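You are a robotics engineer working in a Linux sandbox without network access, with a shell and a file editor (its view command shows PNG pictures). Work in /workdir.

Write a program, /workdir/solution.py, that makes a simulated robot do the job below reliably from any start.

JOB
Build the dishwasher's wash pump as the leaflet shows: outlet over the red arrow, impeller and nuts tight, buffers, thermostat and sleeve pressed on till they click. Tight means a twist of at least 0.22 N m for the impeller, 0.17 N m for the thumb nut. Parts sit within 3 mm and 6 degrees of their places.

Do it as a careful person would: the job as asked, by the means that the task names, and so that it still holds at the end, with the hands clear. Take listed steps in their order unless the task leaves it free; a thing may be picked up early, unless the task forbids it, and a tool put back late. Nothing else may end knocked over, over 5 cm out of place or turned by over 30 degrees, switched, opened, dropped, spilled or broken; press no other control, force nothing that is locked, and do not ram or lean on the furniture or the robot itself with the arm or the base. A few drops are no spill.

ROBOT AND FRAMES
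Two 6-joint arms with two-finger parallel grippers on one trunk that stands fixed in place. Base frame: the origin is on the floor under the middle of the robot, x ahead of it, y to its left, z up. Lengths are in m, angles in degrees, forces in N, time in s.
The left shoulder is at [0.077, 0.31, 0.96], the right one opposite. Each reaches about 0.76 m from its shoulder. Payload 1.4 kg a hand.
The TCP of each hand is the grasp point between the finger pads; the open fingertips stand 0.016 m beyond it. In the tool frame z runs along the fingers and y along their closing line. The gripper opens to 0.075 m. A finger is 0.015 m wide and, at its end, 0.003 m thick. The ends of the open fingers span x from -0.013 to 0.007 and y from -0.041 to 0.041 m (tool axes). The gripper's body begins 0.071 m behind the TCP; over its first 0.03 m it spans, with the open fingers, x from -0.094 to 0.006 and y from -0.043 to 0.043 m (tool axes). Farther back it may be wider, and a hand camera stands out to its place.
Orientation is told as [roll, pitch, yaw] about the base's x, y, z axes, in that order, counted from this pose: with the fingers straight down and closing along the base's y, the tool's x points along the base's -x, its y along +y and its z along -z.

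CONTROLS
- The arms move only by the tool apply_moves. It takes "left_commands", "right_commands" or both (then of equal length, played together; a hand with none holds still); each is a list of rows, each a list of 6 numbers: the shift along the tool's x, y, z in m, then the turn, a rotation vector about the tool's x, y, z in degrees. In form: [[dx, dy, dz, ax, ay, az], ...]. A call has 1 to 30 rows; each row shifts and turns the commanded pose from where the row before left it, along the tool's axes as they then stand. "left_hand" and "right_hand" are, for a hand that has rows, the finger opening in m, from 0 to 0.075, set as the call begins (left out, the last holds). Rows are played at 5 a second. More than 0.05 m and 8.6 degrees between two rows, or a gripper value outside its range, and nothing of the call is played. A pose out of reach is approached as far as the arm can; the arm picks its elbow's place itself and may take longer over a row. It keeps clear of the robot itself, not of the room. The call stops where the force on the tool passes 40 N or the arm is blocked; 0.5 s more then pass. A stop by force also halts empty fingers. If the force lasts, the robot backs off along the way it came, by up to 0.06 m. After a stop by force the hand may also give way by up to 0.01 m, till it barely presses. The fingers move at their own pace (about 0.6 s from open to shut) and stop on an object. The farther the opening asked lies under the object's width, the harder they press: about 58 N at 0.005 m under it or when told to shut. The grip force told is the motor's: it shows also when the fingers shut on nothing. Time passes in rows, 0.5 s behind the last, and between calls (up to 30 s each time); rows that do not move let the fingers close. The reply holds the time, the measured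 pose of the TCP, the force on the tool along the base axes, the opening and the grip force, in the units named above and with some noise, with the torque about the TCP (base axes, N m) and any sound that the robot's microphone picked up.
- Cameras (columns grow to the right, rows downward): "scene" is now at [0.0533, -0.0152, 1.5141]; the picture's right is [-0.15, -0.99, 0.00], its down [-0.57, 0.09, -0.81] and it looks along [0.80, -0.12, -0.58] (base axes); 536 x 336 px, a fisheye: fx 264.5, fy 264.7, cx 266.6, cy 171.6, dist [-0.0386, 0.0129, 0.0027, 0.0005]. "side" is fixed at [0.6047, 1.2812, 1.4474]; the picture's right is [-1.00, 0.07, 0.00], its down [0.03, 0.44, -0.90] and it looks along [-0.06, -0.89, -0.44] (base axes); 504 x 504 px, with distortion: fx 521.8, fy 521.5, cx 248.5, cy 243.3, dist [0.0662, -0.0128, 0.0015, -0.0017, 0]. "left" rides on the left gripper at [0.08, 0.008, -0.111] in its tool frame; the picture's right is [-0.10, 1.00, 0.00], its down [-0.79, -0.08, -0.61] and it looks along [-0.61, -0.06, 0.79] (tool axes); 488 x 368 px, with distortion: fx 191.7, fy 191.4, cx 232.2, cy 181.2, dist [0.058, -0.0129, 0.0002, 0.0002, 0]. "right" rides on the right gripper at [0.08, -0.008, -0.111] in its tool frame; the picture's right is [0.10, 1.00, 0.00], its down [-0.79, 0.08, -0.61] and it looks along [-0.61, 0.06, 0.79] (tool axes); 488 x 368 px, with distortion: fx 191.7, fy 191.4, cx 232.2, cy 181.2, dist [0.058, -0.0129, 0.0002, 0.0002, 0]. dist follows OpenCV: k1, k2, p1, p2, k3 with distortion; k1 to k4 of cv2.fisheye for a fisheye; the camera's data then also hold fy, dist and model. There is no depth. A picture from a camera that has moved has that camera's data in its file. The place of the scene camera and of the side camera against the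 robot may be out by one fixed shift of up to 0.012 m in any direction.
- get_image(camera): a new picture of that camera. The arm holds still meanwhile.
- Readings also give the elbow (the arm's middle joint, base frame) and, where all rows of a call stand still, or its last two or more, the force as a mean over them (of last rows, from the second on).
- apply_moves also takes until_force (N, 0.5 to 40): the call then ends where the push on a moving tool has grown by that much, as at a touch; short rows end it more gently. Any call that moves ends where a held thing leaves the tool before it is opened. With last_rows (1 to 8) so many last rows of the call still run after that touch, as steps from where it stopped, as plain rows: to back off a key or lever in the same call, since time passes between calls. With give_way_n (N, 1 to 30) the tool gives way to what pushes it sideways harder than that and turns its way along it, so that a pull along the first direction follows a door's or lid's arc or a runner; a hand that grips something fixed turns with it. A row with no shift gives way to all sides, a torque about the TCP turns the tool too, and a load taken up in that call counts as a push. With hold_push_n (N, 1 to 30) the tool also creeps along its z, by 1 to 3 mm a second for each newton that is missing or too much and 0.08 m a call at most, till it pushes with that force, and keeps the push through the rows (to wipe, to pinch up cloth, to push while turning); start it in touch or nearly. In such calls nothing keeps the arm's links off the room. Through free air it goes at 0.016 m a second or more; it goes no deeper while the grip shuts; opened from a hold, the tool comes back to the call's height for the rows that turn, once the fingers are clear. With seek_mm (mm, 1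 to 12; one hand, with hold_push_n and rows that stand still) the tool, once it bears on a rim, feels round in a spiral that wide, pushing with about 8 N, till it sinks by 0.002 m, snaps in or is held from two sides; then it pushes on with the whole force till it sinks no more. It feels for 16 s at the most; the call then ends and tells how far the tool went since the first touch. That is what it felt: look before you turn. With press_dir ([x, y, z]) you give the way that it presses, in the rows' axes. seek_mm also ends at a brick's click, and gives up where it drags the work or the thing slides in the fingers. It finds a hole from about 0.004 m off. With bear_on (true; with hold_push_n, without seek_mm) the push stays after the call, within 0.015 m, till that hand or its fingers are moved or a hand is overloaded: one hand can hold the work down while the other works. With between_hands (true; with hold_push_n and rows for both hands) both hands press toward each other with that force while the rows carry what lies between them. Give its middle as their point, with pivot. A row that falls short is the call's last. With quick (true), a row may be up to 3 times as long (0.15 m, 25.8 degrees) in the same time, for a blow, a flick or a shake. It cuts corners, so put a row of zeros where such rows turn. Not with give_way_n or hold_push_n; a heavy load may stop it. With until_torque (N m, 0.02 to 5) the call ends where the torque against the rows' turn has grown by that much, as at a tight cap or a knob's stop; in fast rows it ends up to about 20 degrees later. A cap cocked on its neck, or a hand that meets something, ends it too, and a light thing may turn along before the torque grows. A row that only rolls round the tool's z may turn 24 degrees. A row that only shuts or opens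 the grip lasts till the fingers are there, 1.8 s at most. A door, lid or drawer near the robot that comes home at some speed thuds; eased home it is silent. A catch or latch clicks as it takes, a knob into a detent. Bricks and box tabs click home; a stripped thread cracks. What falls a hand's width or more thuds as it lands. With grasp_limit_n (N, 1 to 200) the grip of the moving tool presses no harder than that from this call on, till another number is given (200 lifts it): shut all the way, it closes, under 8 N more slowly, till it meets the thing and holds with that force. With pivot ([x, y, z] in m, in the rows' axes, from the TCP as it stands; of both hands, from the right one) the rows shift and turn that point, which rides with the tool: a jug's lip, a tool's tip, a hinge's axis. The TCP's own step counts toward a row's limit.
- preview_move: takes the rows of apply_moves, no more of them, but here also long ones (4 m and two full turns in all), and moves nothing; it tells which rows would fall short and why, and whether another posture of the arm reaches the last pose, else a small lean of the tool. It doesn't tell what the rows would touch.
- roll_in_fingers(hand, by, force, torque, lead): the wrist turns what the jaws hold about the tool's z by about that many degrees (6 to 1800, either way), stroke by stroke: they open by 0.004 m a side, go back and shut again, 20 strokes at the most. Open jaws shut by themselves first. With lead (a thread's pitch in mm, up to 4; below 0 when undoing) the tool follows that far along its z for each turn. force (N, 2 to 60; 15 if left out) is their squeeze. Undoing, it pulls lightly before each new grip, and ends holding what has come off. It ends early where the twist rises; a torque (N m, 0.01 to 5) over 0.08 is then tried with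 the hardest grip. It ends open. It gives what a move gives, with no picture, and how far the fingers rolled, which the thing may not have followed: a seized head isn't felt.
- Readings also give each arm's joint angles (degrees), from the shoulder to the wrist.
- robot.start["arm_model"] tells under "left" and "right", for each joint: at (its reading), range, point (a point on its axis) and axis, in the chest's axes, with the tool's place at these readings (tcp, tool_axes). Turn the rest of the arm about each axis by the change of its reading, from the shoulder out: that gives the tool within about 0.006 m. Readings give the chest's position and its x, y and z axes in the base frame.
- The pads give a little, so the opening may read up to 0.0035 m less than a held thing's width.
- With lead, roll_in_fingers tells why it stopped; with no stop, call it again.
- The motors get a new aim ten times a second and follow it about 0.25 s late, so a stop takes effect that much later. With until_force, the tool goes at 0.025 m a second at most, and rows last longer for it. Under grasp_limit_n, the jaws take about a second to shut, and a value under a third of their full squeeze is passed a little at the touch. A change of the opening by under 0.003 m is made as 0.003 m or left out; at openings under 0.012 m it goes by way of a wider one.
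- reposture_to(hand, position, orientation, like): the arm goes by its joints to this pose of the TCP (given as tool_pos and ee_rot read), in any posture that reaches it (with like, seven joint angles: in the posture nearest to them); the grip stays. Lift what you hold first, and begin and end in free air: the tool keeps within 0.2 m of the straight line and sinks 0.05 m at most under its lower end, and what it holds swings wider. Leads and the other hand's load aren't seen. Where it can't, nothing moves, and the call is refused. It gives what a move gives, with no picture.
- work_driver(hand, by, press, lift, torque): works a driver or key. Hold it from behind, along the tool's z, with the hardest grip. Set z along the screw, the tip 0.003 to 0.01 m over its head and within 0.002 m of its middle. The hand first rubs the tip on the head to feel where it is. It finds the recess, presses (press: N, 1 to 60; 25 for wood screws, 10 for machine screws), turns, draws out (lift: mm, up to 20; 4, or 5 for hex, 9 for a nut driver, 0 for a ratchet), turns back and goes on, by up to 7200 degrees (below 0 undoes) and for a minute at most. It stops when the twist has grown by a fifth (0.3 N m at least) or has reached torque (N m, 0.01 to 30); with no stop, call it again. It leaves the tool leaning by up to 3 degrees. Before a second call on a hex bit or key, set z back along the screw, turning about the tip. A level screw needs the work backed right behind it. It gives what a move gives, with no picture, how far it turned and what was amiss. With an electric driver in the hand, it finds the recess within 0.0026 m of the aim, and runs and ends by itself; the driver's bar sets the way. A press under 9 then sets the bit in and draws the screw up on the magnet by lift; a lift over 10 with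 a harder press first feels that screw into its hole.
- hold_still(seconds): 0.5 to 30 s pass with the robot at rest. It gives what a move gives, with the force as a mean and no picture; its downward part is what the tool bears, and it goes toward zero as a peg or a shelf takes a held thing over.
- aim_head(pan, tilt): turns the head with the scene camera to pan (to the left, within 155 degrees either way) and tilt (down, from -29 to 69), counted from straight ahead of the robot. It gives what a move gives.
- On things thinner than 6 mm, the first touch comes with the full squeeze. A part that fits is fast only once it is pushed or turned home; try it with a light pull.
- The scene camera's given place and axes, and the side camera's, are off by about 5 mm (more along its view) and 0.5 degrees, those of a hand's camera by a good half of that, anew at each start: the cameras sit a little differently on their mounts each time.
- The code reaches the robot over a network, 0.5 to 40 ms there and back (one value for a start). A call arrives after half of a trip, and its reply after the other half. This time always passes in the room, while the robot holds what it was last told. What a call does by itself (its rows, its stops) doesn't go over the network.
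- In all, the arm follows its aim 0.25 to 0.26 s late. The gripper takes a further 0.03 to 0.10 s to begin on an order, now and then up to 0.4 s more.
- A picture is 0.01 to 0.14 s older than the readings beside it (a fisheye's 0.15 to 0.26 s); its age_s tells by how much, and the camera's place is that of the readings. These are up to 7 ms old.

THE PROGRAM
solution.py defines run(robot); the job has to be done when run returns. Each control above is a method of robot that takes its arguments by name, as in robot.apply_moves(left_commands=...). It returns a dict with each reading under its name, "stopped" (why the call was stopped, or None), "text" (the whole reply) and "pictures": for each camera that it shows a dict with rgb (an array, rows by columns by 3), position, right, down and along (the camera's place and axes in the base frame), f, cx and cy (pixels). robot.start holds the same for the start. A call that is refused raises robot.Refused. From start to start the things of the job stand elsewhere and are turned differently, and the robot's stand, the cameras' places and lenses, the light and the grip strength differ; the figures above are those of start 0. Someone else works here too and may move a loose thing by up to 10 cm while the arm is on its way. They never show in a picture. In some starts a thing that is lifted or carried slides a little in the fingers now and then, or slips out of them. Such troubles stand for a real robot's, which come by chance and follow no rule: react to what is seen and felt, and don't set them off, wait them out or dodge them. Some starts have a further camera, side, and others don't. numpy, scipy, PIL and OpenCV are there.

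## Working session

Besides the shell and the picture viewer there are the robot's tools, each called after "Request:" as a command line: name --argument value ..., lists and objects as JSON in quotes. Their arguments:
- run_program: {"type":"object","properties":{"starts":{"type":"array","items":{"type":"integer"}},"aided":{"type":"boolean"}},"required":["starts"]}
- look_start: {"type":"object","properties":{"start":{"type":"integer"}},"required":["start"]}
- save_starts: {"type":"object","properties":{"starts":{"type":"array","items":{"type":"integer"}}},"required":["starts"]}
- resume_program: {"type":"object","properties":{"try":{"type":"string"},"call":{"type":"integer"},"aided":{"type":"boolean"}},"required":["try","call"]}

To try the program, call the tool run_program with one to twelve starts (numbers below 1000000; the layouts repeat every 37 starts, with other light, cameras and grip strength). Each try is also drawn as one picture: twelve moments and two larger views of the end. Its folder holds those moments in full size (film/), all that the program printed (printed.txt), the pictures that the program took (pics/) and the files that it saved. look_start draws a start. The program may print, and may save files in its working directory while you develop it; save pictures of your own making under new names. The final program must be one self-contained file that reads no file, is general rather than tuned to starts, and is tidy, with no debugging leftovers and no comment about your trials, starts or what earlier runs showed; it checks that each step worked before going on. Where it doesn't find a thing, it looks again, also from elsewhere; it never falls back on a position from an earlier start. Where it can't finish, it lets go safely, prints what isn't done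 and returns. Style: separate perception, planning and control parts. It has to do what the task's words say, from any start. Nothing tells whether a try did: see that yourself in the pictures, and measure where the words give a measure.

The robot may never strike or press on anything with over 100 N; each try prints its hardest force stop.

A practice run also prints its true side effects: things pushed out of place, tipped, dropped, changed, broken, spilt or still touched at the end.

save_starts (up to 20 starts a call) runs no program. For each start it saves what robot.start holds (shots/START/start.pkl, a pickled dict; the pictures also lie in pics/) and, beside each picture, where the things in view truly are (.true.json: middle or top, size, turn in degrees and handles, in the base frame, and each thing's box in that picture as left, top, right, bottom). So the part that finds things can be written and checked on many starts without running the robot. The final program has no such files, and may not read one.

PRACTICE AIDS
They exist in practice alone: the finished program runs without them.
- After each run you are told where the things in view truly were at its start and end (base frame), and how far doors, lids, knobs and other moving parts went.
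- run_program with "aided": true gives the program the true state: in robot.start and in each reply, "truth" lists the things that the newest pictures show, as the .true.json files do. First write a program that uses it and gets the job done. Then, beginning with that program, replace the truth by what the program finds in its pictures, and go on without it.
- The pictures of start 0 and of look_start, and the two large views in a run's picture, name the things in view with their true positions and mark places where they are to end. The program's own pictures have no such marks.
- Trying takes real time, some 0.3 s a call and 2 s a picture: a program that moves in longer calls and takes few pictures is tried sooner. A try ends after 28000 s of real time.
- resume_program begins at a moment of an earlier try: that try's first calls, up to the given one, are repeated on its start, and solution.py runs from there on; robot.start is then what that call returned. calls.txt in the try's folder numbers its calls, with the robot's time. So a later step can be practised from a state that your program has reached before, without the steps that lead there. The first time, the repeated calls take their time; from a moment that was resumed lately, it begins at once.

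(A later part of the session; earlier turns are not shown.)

View /workdir/v/a.png

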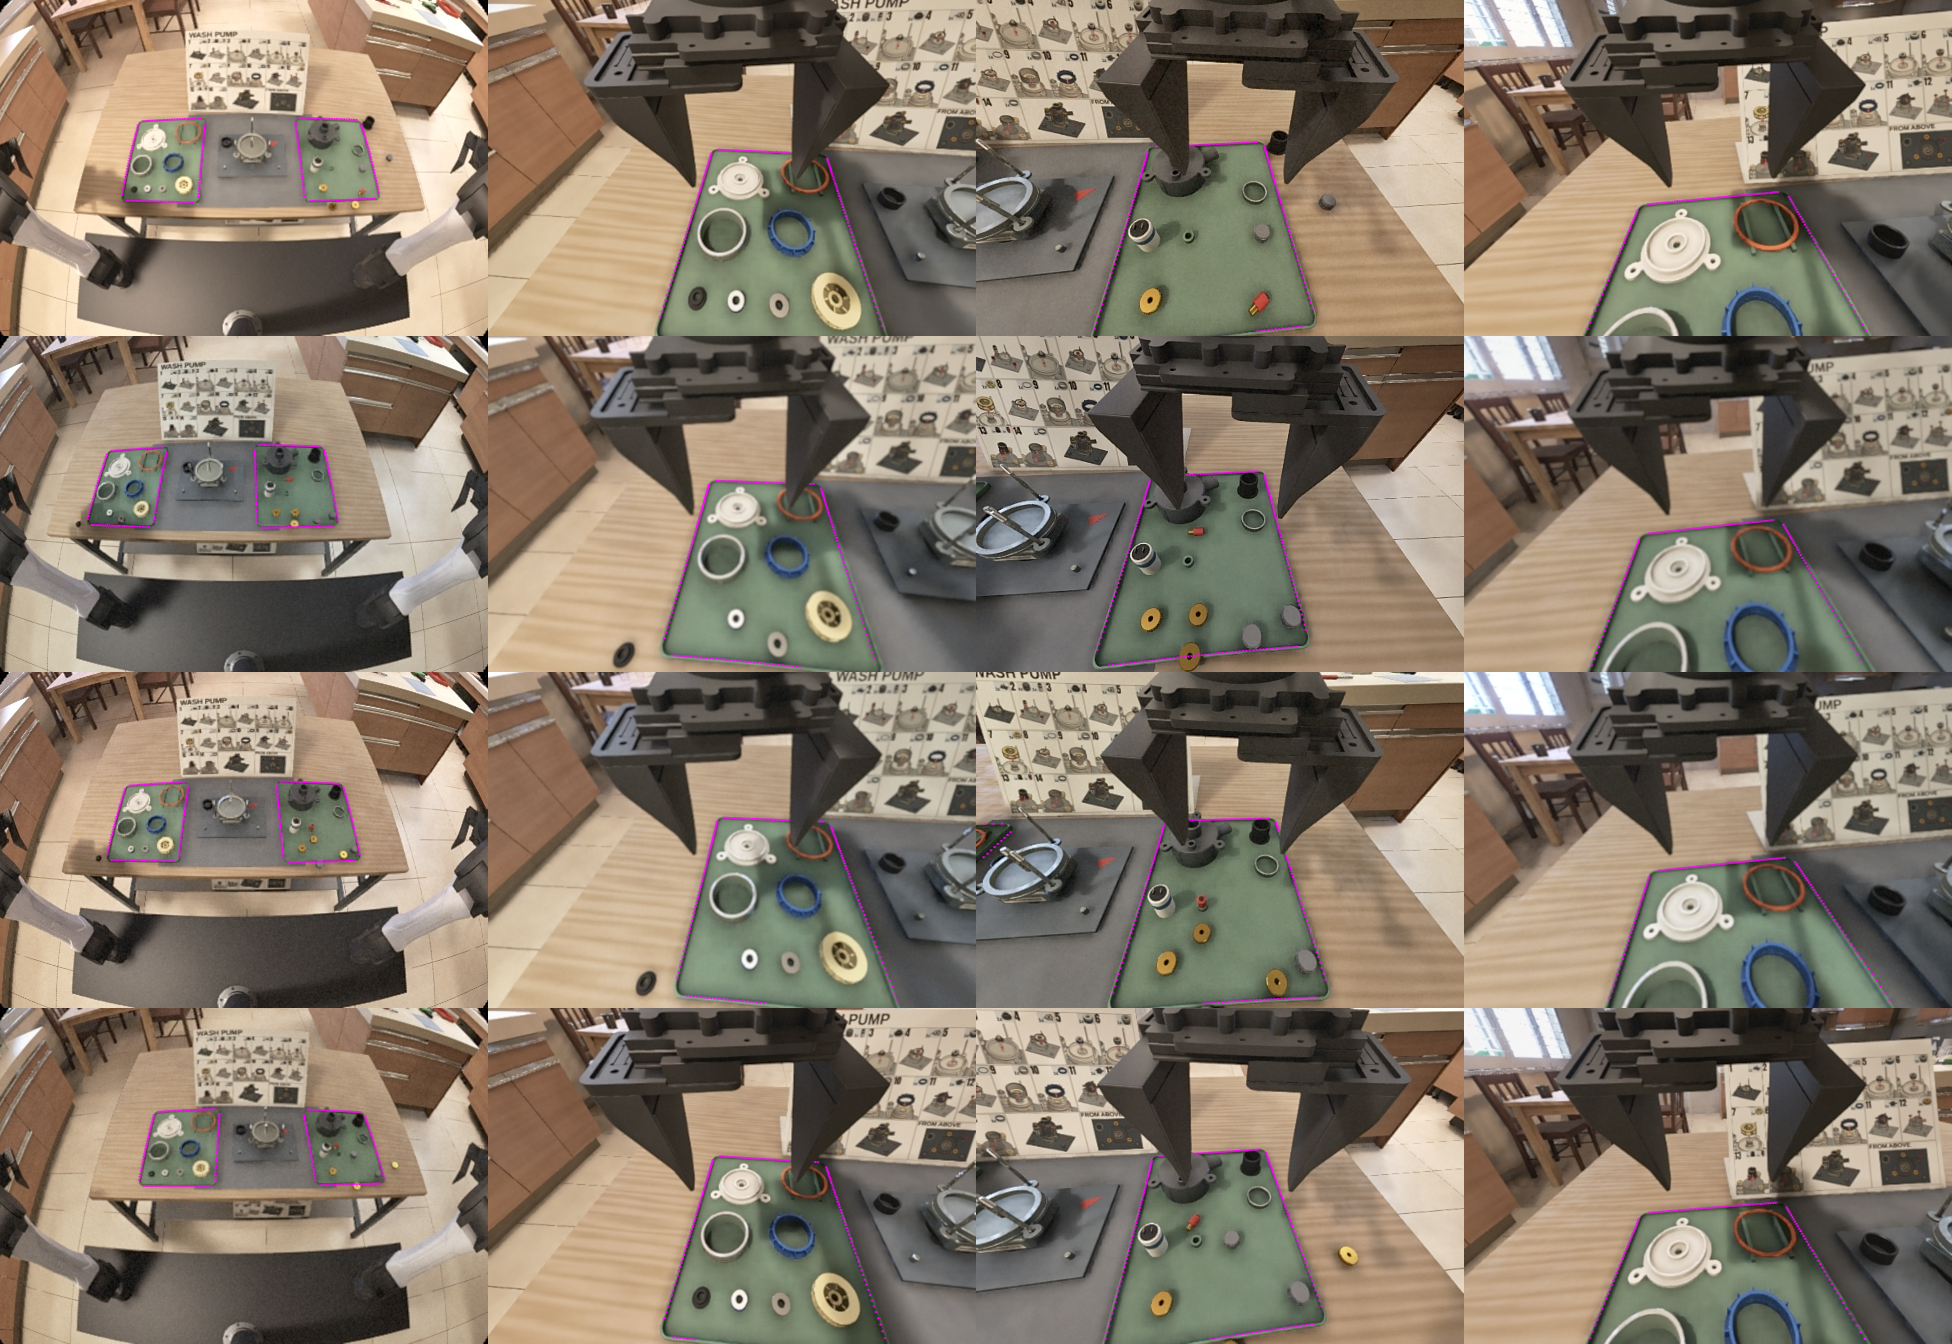

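```bash
cd /workdir; ls; wc -l src/*.py; cat src/a_geometry.py
```

```text
__pycache__
an1.py
an2.py
ba0.py
cal1.py
df2.py
df3.py
dimfit.py
fing.py
fit0.pkl
g1.py
g2.py
geo.py
lib.py
m1.py
m2.py
mk.sh
pics
runs
shots
solution.py
src
start0
tab.py
v
x2.py
x3.py
x4.py
  191 src/a_geometry.py
  197 src/b_models.py
  201 src/c_world.py
  225 src/d_vision.py
   10 src/dev.py
   27 src/e_find.py
  143 src/g_control.py
   61 src/xlib.py
 1055 total
"""Assembles the dishwasher's wash pump with two arms.

Lengths are in mm and angles in radians, except where a name or a comment says degrees.
Poses are 4 x 4 matrices; a twist is (shift of the origin, turn).

Parts of the file: geometry, models, perception, planning, control, skills, the job.
"""
import itertools
from collections import namedtuple

import cv2
import numpy as np
from scipy.spatial import ConvexHull
from scipy.spatial.transform import Rotation

# =============================================================================================
# Geometry and kinematics
# =============================================================================================

DEG = np.pi / 180
X, Y, Z = np.eye(3)
SIGN = {'left': 1, 'right': -1}
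OTHER = {'left': 'right', 'right': 'left'}
FINGERS_DOWN = np.diag([-1., 1., -1.])
JOINT_AXES = (Z, Y, Y, Y, X, Z)
LINKS = np.array([(20, 0, 0), (0, 0, 264), (245, 0, 60), (0, 0, -74), (0, 0, 0), (-44, 0, -166.3)])
JOINT_LOW = np.array([-130, -85, -60, -176, -86, -116]) * DEG
JOINT_HIGH = np.array([130, 100, 84, -3, 86, 116]) * DEG
STRETCH = 507.0  # from the shoulder to the wrist, with the elbow still a little bent


class Trouble(Exception):
    """A step did not work out."""


def norm(vectors):
    return np.sqrt(np.sum(np.square(vectors), axis=-1))


def skew(v):
    return np.array([[0, -v[2], v[1]], [v[2], 0, -v[0]], [-v[1], v[0], 0]])


def rotation(vector):
    return cv2.Rodrigues(np.array(vector, float))[0]


def rotation_vector(matrix):
    return Rotation.from_matrix(matrix).as_rotvec()


def pose(place=(0, 0, 0), axes=None):
    result = np.eye(4)
    result[:3, 3] = place
    if axes is not None:
        result[:3, :3] = axes
    return result


def turned(vector):
    return pose(axes=rotation(vector))


def inverse(a):
    return pose(-a[:3, :3].T @ a[:3, 3], a[:3, :3].T)


def transform(a, points):
    return np.asarray(points, float) @ a[:3, :3].T + a[:3, 3]


def raised(a, height):
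    return pose(Z * height) @ a


def between(a, b, share):
    turn = rotation_vector(b[:3, :3] @ a[:3, :3].T)
    return pose(a[:3, 3] + share * (b[:3, 3] - a[:3, 3]), rotation(turn * share) @ a[:3, :3])


def difference(goal, a):
    """Shift and turn that bring pose a to the goal."""
    return np.r_[goal[:3, 3] - a[:3, 3], rotation_vector(goal[:3, :3] @ a[:3, :3].T)]


def twist_at(point):
    """Matrix that expresses a twist as the shift of the given point and the turn."""
    result = np.eye(6)
    result[:3, 3:] = -skew(point)
    return result


def wrap(angle):
    return (angle + np.pi) % (2 * np.pi) - np.pi


def polar(radius, angle, height=0.):
    angle = np.asarray(angle, float)
    return np.stack([radius * np.cos(angle), radius * np.sin(angle), height + 0 * angle], -1)


def bearing(vector):
    return np.arctan2(vector[1], vector[0])


def tilt_of(a):
    return np.arccos(np.clip(a[2, 2], -1, 1))


def hand_axes(heading, lean):
    """Tool axes for fingers that point down and lean forward, toward the heading."""
    return rotation(Z * heading) @ rotation(-Y * lean) @ FINGERS_DOWN


def shoulder(side):
    return np.array([60., 300. * SIGN[side], 960.])


def chain(side, q):
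    """Tool pose, joint places and joint axes for joint angles q."""
    place, axes = shoulder(side), np.eye(3)
    places, directions = np.empty((6, 3)), np.empty((6, 3))
    for k in range(6):
        places[k], directions[k] = place, axes @ JOINT_AXES[k]
        axes = axes @ rotation(JOINT_AXES[k] * q[k])
        place = place + axes @ LINKS[k]
    return pose(place, axes @ FINGERS_DOWN), places, directions


def forward(side, q):
    return chain(side, q)[0]


def jacobian(side, q, point=None):
    """Shift of a point that rides with the tool (the TCP if none), and turn, for each joint."""
    tool, places, directions = chain(side, q)
    point = tool[:3, 3] if point is None else point
    return np.vstack([np.cross(directions, point - places).T, directions.T])


def solve_joints(side, tool):
    """Joint angles for a tool pose, and how far it lies inside the arm's range (about mm)."""
    axes = tool[:3, :3] @ FINGERS_DOWN
    wrist = tool[:3, 3] - axes @ LINKS[5] - shoulder(side)
    swing = bearing(wrist)
    axes = rotation(-Z * swing) @ axes
    pitch, sway = np.arctan2(axes[0, 2], axes[2, 2]), -np.arcsin(np.clip(axes[1, 2], -1, 1))
    roll = bearing((rotation(Y * pitch) @ rotation(X * sway)).T @ axes[:, 0])
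    out = np.hypot(*wrist[:2]) - LINKS[0, 0] - LINKS[3, 2] * np.sin(pitch)
    up = wrist[2] - LINKS[3, 2] * np.cos(pitch)
    upper, lower, span = norm(LINKS[1]), norm(LINKS[2]), np.hypot(out, up)
    bend = np.arccos(np.clip((span ** 2 - upper ** 2 - lower ** 2) / (2 * upper * lower), -1, 1))
    lift = np.arctan2(out, up) - np.arctan2(lower * np.sin(bend), upper + lower * np.cos(bend))
    elbow = bend - np.arctan2(LINKS[2, 0], LINKS[2, 2])
    q = np.array([swing, lift, elbow, pitch - lift - elbow, sway, roll])
    return q, min(STRETCH - span, np.min(np.minimum(q - JOINT_LOW, JOINT_HIGH - q)) / DEG)


def gravity_torques(side, q):
    """Rough torques (N m) that the arm's own weight puts on its joints."""
    tool, places, directions = chain(side, q)
    masses = ((1, (places[1] + places[2]) / 2, 1.0), (2, (places[2] + places[3]) / 2, 0.9),
              (2, places[3], 0.4), (5, transform(tool, (-30, 0, -130)), 1.1))
    torques = np.zeros(6)
    for last, centre, kilograms in masses:
        arm = centre - places[:last + 1]
        axes = directions[:last + 1]
        torques[:last + 1] += kilograms * 9.81e-3 * (arm[:, 0] * axes[:, 1] - arm[:, 1] * axes[:, 0])
    return torques


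def reported_tool(reply, side):
    axes = Rotation.from_euler('xyz', reply[side + '_ee_rot'], degrees=True).as_matrix()
    return pose(np.multiply(reply[side + '_tool_pos'], 1000), axes @ FINGERS_DOWN)


def reported_joints(reply, side):
    """Joint angles that agree best with both the rounded tool pose and the rounded angles."""
    a, s = reply[side + '_joint angles'], SIGN[side]
    q = np.array([-s * a[0], a[1], a[3] - 90, a[4] - 90, s * (a[5] - 90), s * a[6]]) * DEG
    weights = np.repeat([.6, 1 / DEG], 3)
    slope = jacobian(side, q) * weights[:, None]
    miss = difference(reported_tool(reply, side), forward(side, q)) * weights
    return q + np.linalg.solve(slope.T @ slope + np.eye(6) / DEG ** 2, slope.T @ miss)


def reported_camera(picture):
    axes = np.column_stack([picture['right'], picture['down'], picture['along']])
    return pose(np.multiply(picture['position'], 1000), Rotation.from_matrix(axes).as_matrix())
```

```bash
cd /workdir; cat src/b_models.py
```

```text
# =============================================================================================
# Models of the parts, the bench and the gripper
# =============================================================================================

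# Edges that the cameras look for: T top outer, t top inner, B bottom outer, S side outline.
Tube = namedtuple('Tube', 'inner outer bottom top edges x y', defaults=('', 0., 0.))
# A line counts only from the side that `facing` points to, if that is given.
Line = namedtuple('Line', 'start end facing', defaults=(None,))


class Shape:
    """A rigid thing made of upright tubes and straight lines, standing on its own z = 0."""

    def __init__(self, tubes, lines=(), folds=0):
        self.tubes, self.lines = list(tubes), list(lines)
        self.folds = folds  # looks alike this many times in a full turn; 0 if it is round
        self.solids = np.array([t[:4] + t[5:] for t in self.tubes], float).reshape(-1, 6)
        self.cloud = self._surface_points()
        self.height = self.cloud[:, 2].max()
        self.radius = norm(self.cloud[:, :2]).max()
        self.middle = Z * self.height / 2

    def _surface_points(self, step=4.):
        points = []
        for t in self.tubes:
            angles = np.linspace(0, 2 * np.pi, int(2 * np.pi * t.outer / step) + 5, endpoint=False)
            levels = np.linspace(t.top, t.bottom, int((t.top - t.bottom) / (2 * step)) + 2)
            rings = [(t.outer, z) for z in levels]
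            rings += [(r, t.top) for r in np.arange(t.inner, t.outer - 1, 2 * step)]
            points += [polar(r, angles, z) + (t.x, t.y, 0) for r, z in rings]
        for line in self.lines:
            count = int(norm(np.subtract(line.end, line.start)) / step) + 2
            points.append(np.linspace(line.start, line.end, count))
        return np.concatenate(points)

    def edges(self, eye, step):
        """Points and tangents along the edges as seen from the eye, `step` radians apart."""
        points, tangents = [np.empty((0, 3))], [np.empty((0, 3))]

        def add_line(start, end):
            start, along = np.array(start, float), np.subtract(end, start)
            sight = start + along / 2 - eye
            count = int(np.clip(norm(np.cross(along, sight)) / (sight @ sight) / step, 1, 60))
            points.append(start + np.outer((np.arange(count) + .5) / count, along))
            tangents.append(np.tile(along / norm(along), (count, 1)))

        for t in self.tubes:
            centre = np.array([t.x, t.y, 0.])
            for mark, radius, z in (('T', t.outer, t.top), ('t', t.inner, t.top),
                                    ('B', t.outer, t.bottom)):
                if mark in t.edges:
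                    count = np.clip(5.5 * radius / norm(centre + Z * z - eye) / step, 8, 120)
                    angles = np.linspace(0, 2 * np.pi, int(count), endpoint=False)
                    points.append(polar(radius, angles, z) + centre)
                    tangents.append(polar(1, angles + np.pi / 2))
            if 'S' in t.edges and norm((eye - centre)[:2]) > t.outer:
                spread = np.arccos(t.outer / norm((eye - centre)[:2]))
                for foot in polar(t.outer, bearing(eye - centre) + np.array([-spread, spread])):
                    add_line(centre + foot + Z * t.bottom, centre + foot + Z * t.top)
        for line in self.lines:
            if line.facing is None or (eye - line.start) @ line.facing > 0:
                add_line(line.start, line.end)
        return np.concatenate(points), np.concatenate(tangents)

    def hides(self, points, eye, skin=.3):
        """Which of the points does this shape hide from the eye?"""
        inner, outer, bottom, top, x, y = self.solids.T
        ray = eye - points
        rise = np.where(abs(ray[:, 2:]) < 1e-6, 1e-6, ray[:, 2:])
        low, high = (bottom + skin - points[:, 2:]) / rise, (top - skin - points[:, 2:]) / rise
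        enter, leave = np.maximum(np.minimum(low, high), 0), np.minimum(np.maximum(low, high), 1)
        dx, dy = points[:, :1] - x, points[:, 1:2] - y
        a = ray[:, :1] ** 2 + ray[:, 1:2] ** 2 + 1e-9
        b, c = dx * ray[:, :1] + dy * ray[:, 1:2], dx ** 2 + dy ** 2
        nearest, first, last = ((a * s + 2 * b) * s + c for s in
                                (np.minimum(np.maximum(-b / a, enter), leave), enter, leave))
        bore = np.where(inner > 0, (inner + skin) ** 2, -1)
        return np.any((leave > enter) & (nearest < (outer - skin) ** 2)
                      & (np.maximum(first, last) > bore), axis=1)


class Hull:
    """A convex piece of the gripper."""

    def __init__(self, corners):
        self.corners = np.array(corners, float)
        planes = np.unique(ConvexHull(self.corners).equations.round(5), axis=0)
        self.normals, self.offsets = planes[:, :3], planes[:, 3]

    def distance(self, points):
        return np.max(points @ self.normals.T + self.offsets, axis=1)

    def hides(self, points, eye, skin):
        start = points @ self.normals.T + self.offsets - skin
        end = self.normals @ eye + self.offsets - skin
        crossing = start / np.where(abs(start - end) < 1e-9, 1e-9, start - end)
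        enter = np.max(np.where(start > 0, np.where(end < 0, crossing, 2), 0), axis=1)
        leave = np.min(np.where((start <= 0) & (end > 0), crossing, 1), axis=1)
        return enter < leave


def box(xs, ys, zs):
    return Hull(list(itertools.product(xs, ys, zs)))


def slab_outline(half, bottom, top, corner):
    """The outline of a flat rectangular thing: the foot of near sides, the top of far ones."""
    lines = []
    for outward, along in ((X, Y), (-X, Y), (Y, X), (-Y, X)):
        middle, reach = outward * (*half, 0), along * (*half, 0) - along * corner
        lines += [Line(middle - reach + Z * z, middle + reach + Z * z, outward * way)
                  for z, way in ((bottom, 1), (top, -1))]
    return lines


TABLE_HEIGHT = 740.
TRAY_FLOOR, TRAY_RIM = 4., 10.7
TRAYS = {'left tray': (-6.5, 290.5, 0), 'right tray': (-6.5, -291., 0)}  # in the bench's frame
TRAY_HALF = (157.5, 129.)
TRAY_OUTLINE = slab_outline(TRAY_HALF, 0, TRAY_RIM, 12)
HOLDER = (-45.5, 31.)  # the thermostat's stand on the right tray
TABLE_FRONT, TABLE_SIDE, LEAFLET_FOOT = -205., 570., 165.

STUDS = [tuple(p[:2]) for p in polar(56., np.array([0, 120, 240]) * DEG)]
PINS = [(-52., -85.), (-52., 85.)]
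CUP, SOCKET = (40., 81.), (-33.7, 0.)
ARROW = [(46.5, -56.7, 8.3), (53.3, -91.8, 8.3), (26.5, -68.3, 8.3)]
BASE_HALF = (80., 110.)

SHAPES = {
    'left tray': Shape([Tube(0, 20, TRAY_FLOOR, 12, '', 94.5, -72.5)], TRAY_OUTLINE, folds=1),
    'right tray': Shape([Tube(4, 7, TRAY_FLOOR, 14, '', *HOLDER)], TRAY_OUTLINE, folds=1),
    'motor': Shape(
        [Tube(38.1, 45.1, 48, 62, 'TtS'), Tube(0, 43, 8, 51), Tube(0, 3.85, 51, 103, 'TS'),
         Tube(15, 17, 8.3, 30, 'TtBS', *CUP)]
        + [Tube(0, 3.5, 8.3, 20.7, 'TBS', *pin) for pin in PINS]
        + [Tube(0, 9.5, 47.6, 51.6, 'T', *stud) for stud in STUDS]
        + [Tube(0, 2.45, 51.6, 128, 'TBS', *stud) for stud in STUDS],
        slab_outline(BASE_HALF, 0, 8.3, 4)
        + [Line(ARROW[k - 1], ARROW[k]) for k in range(3)], folds=1),
    'buffer': Shape([Tube(0, 10.5, 0, 18, 'TBS')]),
    'capacitor': Shape([Tube(0, 14, 0, 52, 'TBS'), Tube(0, 11.6, 51.9, 52, 'T'),
                        Tube(0, 4, 52, 60)]),
    'slinger': Shape([Tube(4.5, 12, 0, 2, 'TB'), Tube(4.5, 7.7, 2, 9, 'Tt')]),
    'seal plate': Shape(
        [Tube(5, 46.1, 0, 4.5, 'TtB'), Tube(37, 39.6, 4.5, 14, 'Tt'),
         Tube(11.1, 14.8, 4.5, 10.4, 'Tt')]
        + [Tube(3.1, 9.5, 0, 4.5, 'TtB', *stud) for stud in STUDS], folds=3),
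    'seal seat': Shape([Tube(4.5, 10.5, 0, 7, 'BS'), Tube(4.5, 9.9, 7, 12, 'Tt')]),
    'spring seal': Shape([Tube(4.5, 11.5, 0, 14, 'TtB')]),
    'impeller': Shape([Tube(14.8, 26, 0, 17, 'TtB'), Tube(4, 14.8, 0, 10)]),
    'gasket': Shape([Tube(40.4, 45.5, 1.9, 2.1, 'Tt'), Tube(41.2, 44.7, 0, 4)]),
    'heater tube': Shape([Tube(31.8, 36, 0, 28, 'TtBS')]),
    'guide ring': Shape([Tube(27.8, 36, 0, 3, 'B'), Tube(27.8, 31.1, 3, 20, 'Tt')]),
    'housing': Shape(
        [Tube(0, 45.5, 0, 47.5, 'TBS'), Tube(11.8, 14.4, 47.5, 74, 'TtBS'),
         Tube(4.7, 7.1, 47.5, 62.1, 'TtBS', *SOCKET)]
        + [Tube(3.2, 9.5, 40.8, 47.8, 'TtB', *stud) for stud in STUDS]
        + [Tube(0, 12, 16, 40, '', *polar(r, -60 * DEG)[:2]) for r in (52, 64, 76)], folds=1),
    'nut': Shape([Tube(2.7, 12.5, 5.6, 14, 'TtB'), Tube(2.7, 7, 0, 5.6)]),
    'sleeve': Shape([Tube(15, 23, 0, 4, 'TB'), Tube(15, 17, 4, 40, 'TtS')]),
    'thermostat': Shape([Tube(0, 4, 0, 9, 'BS'), Tube(0, 7, 9, 25, 'TBS'), Tube(0, 5, 25, 27)]),
    'clamp ring': Shape([Tube(19.2, 22, 0, 12, 'TtB')]),
}

FULL_OPENING = 75.
# Cuts through a finger: z, far x, near x, thickness.
FINGER_CUTS = [(16.5, -7, 6, 1.8), (6, -13, 7, 3.3), (-9, -22, 7, 4.8), (-27, -40, 7, 11),
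               (-48, -93, 7, 22), (-71, -93, 7, 22)]
FINGER = [Hull([(x, y, z) for z, far, near, thick in FINGER_CUTS[a:b]
                for x in (far, near) for y in (0, thick)]) for a, b in ((0, 3), (2, 4), (3, 6))]
PALM = [box((-94, 8), (-50, 50), (-86, -63)),
        Hull([p + (-44, 0, 0) for z in (-86, -200) for p in polar(33, np.arange(8) * 45 * DEG, z)])]
CAMERA_MOUNT = [box((-14, 76), (-16, 16), (-130, -113)), box((72, 110), (-22, 22), (-135, -100))]
# The outline of the open fingers as the left hand's own camera sees it.
FINGER_OUTLINES = [
    [(0.4, 37.89, 16.8), (-6.6, 37.99, 16.3), (-12.6, 37.42, 6.3), (-21.6, 37.2, -8.7), (-39.6, 38.69, -26.7)],
    [(6.9, 39.36, 15.3), (6.9, 43.45, -8.2), (6.9, 46.84, -19.2), (6.9, 54.09, -36.0)],
    [(3.4, -37.99, 16.8), (-6.6, -38.04, 16.3), (-12.6, -37.35, 6.3), (-21.6, -36.83, -8.7), (-39.6, -38.47, -26.7)],
    [(6.9, -39.28, 15.3), (6.9, -43.36, -8.2), (6.9, -46.87, -19.2), (6.9, -54.09, -36.0)],
    [(5.4, 6.6, -63.2), (5.4, 21.6, -63.2)],
    [(6.4, -2.4, -74.1), (6.4, -15.4, -74.1)]]


def finger_outline(side):
    mirror = np.array([1, SIGN[side], 1])
    return Shape([], [Line(mirror * a, mirror * b) for outline in FINGER_OUTLINES
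                      for a, b in zip(outline, outline[1:])])


def gripper_pieces(opening, with_camera=True):
    """The gripper's hulls, each with the pose that takes tool coordinates into its own."""
    fingers = [(hull, pose(-Y * opening / 2, np.diag([1, s, 1])))
               for s in (1, -1) for hull in FINGER]
    return fingers + [(hull, pose()) for hull in PALM + CAMERA_MOUNT * with_camera]
```

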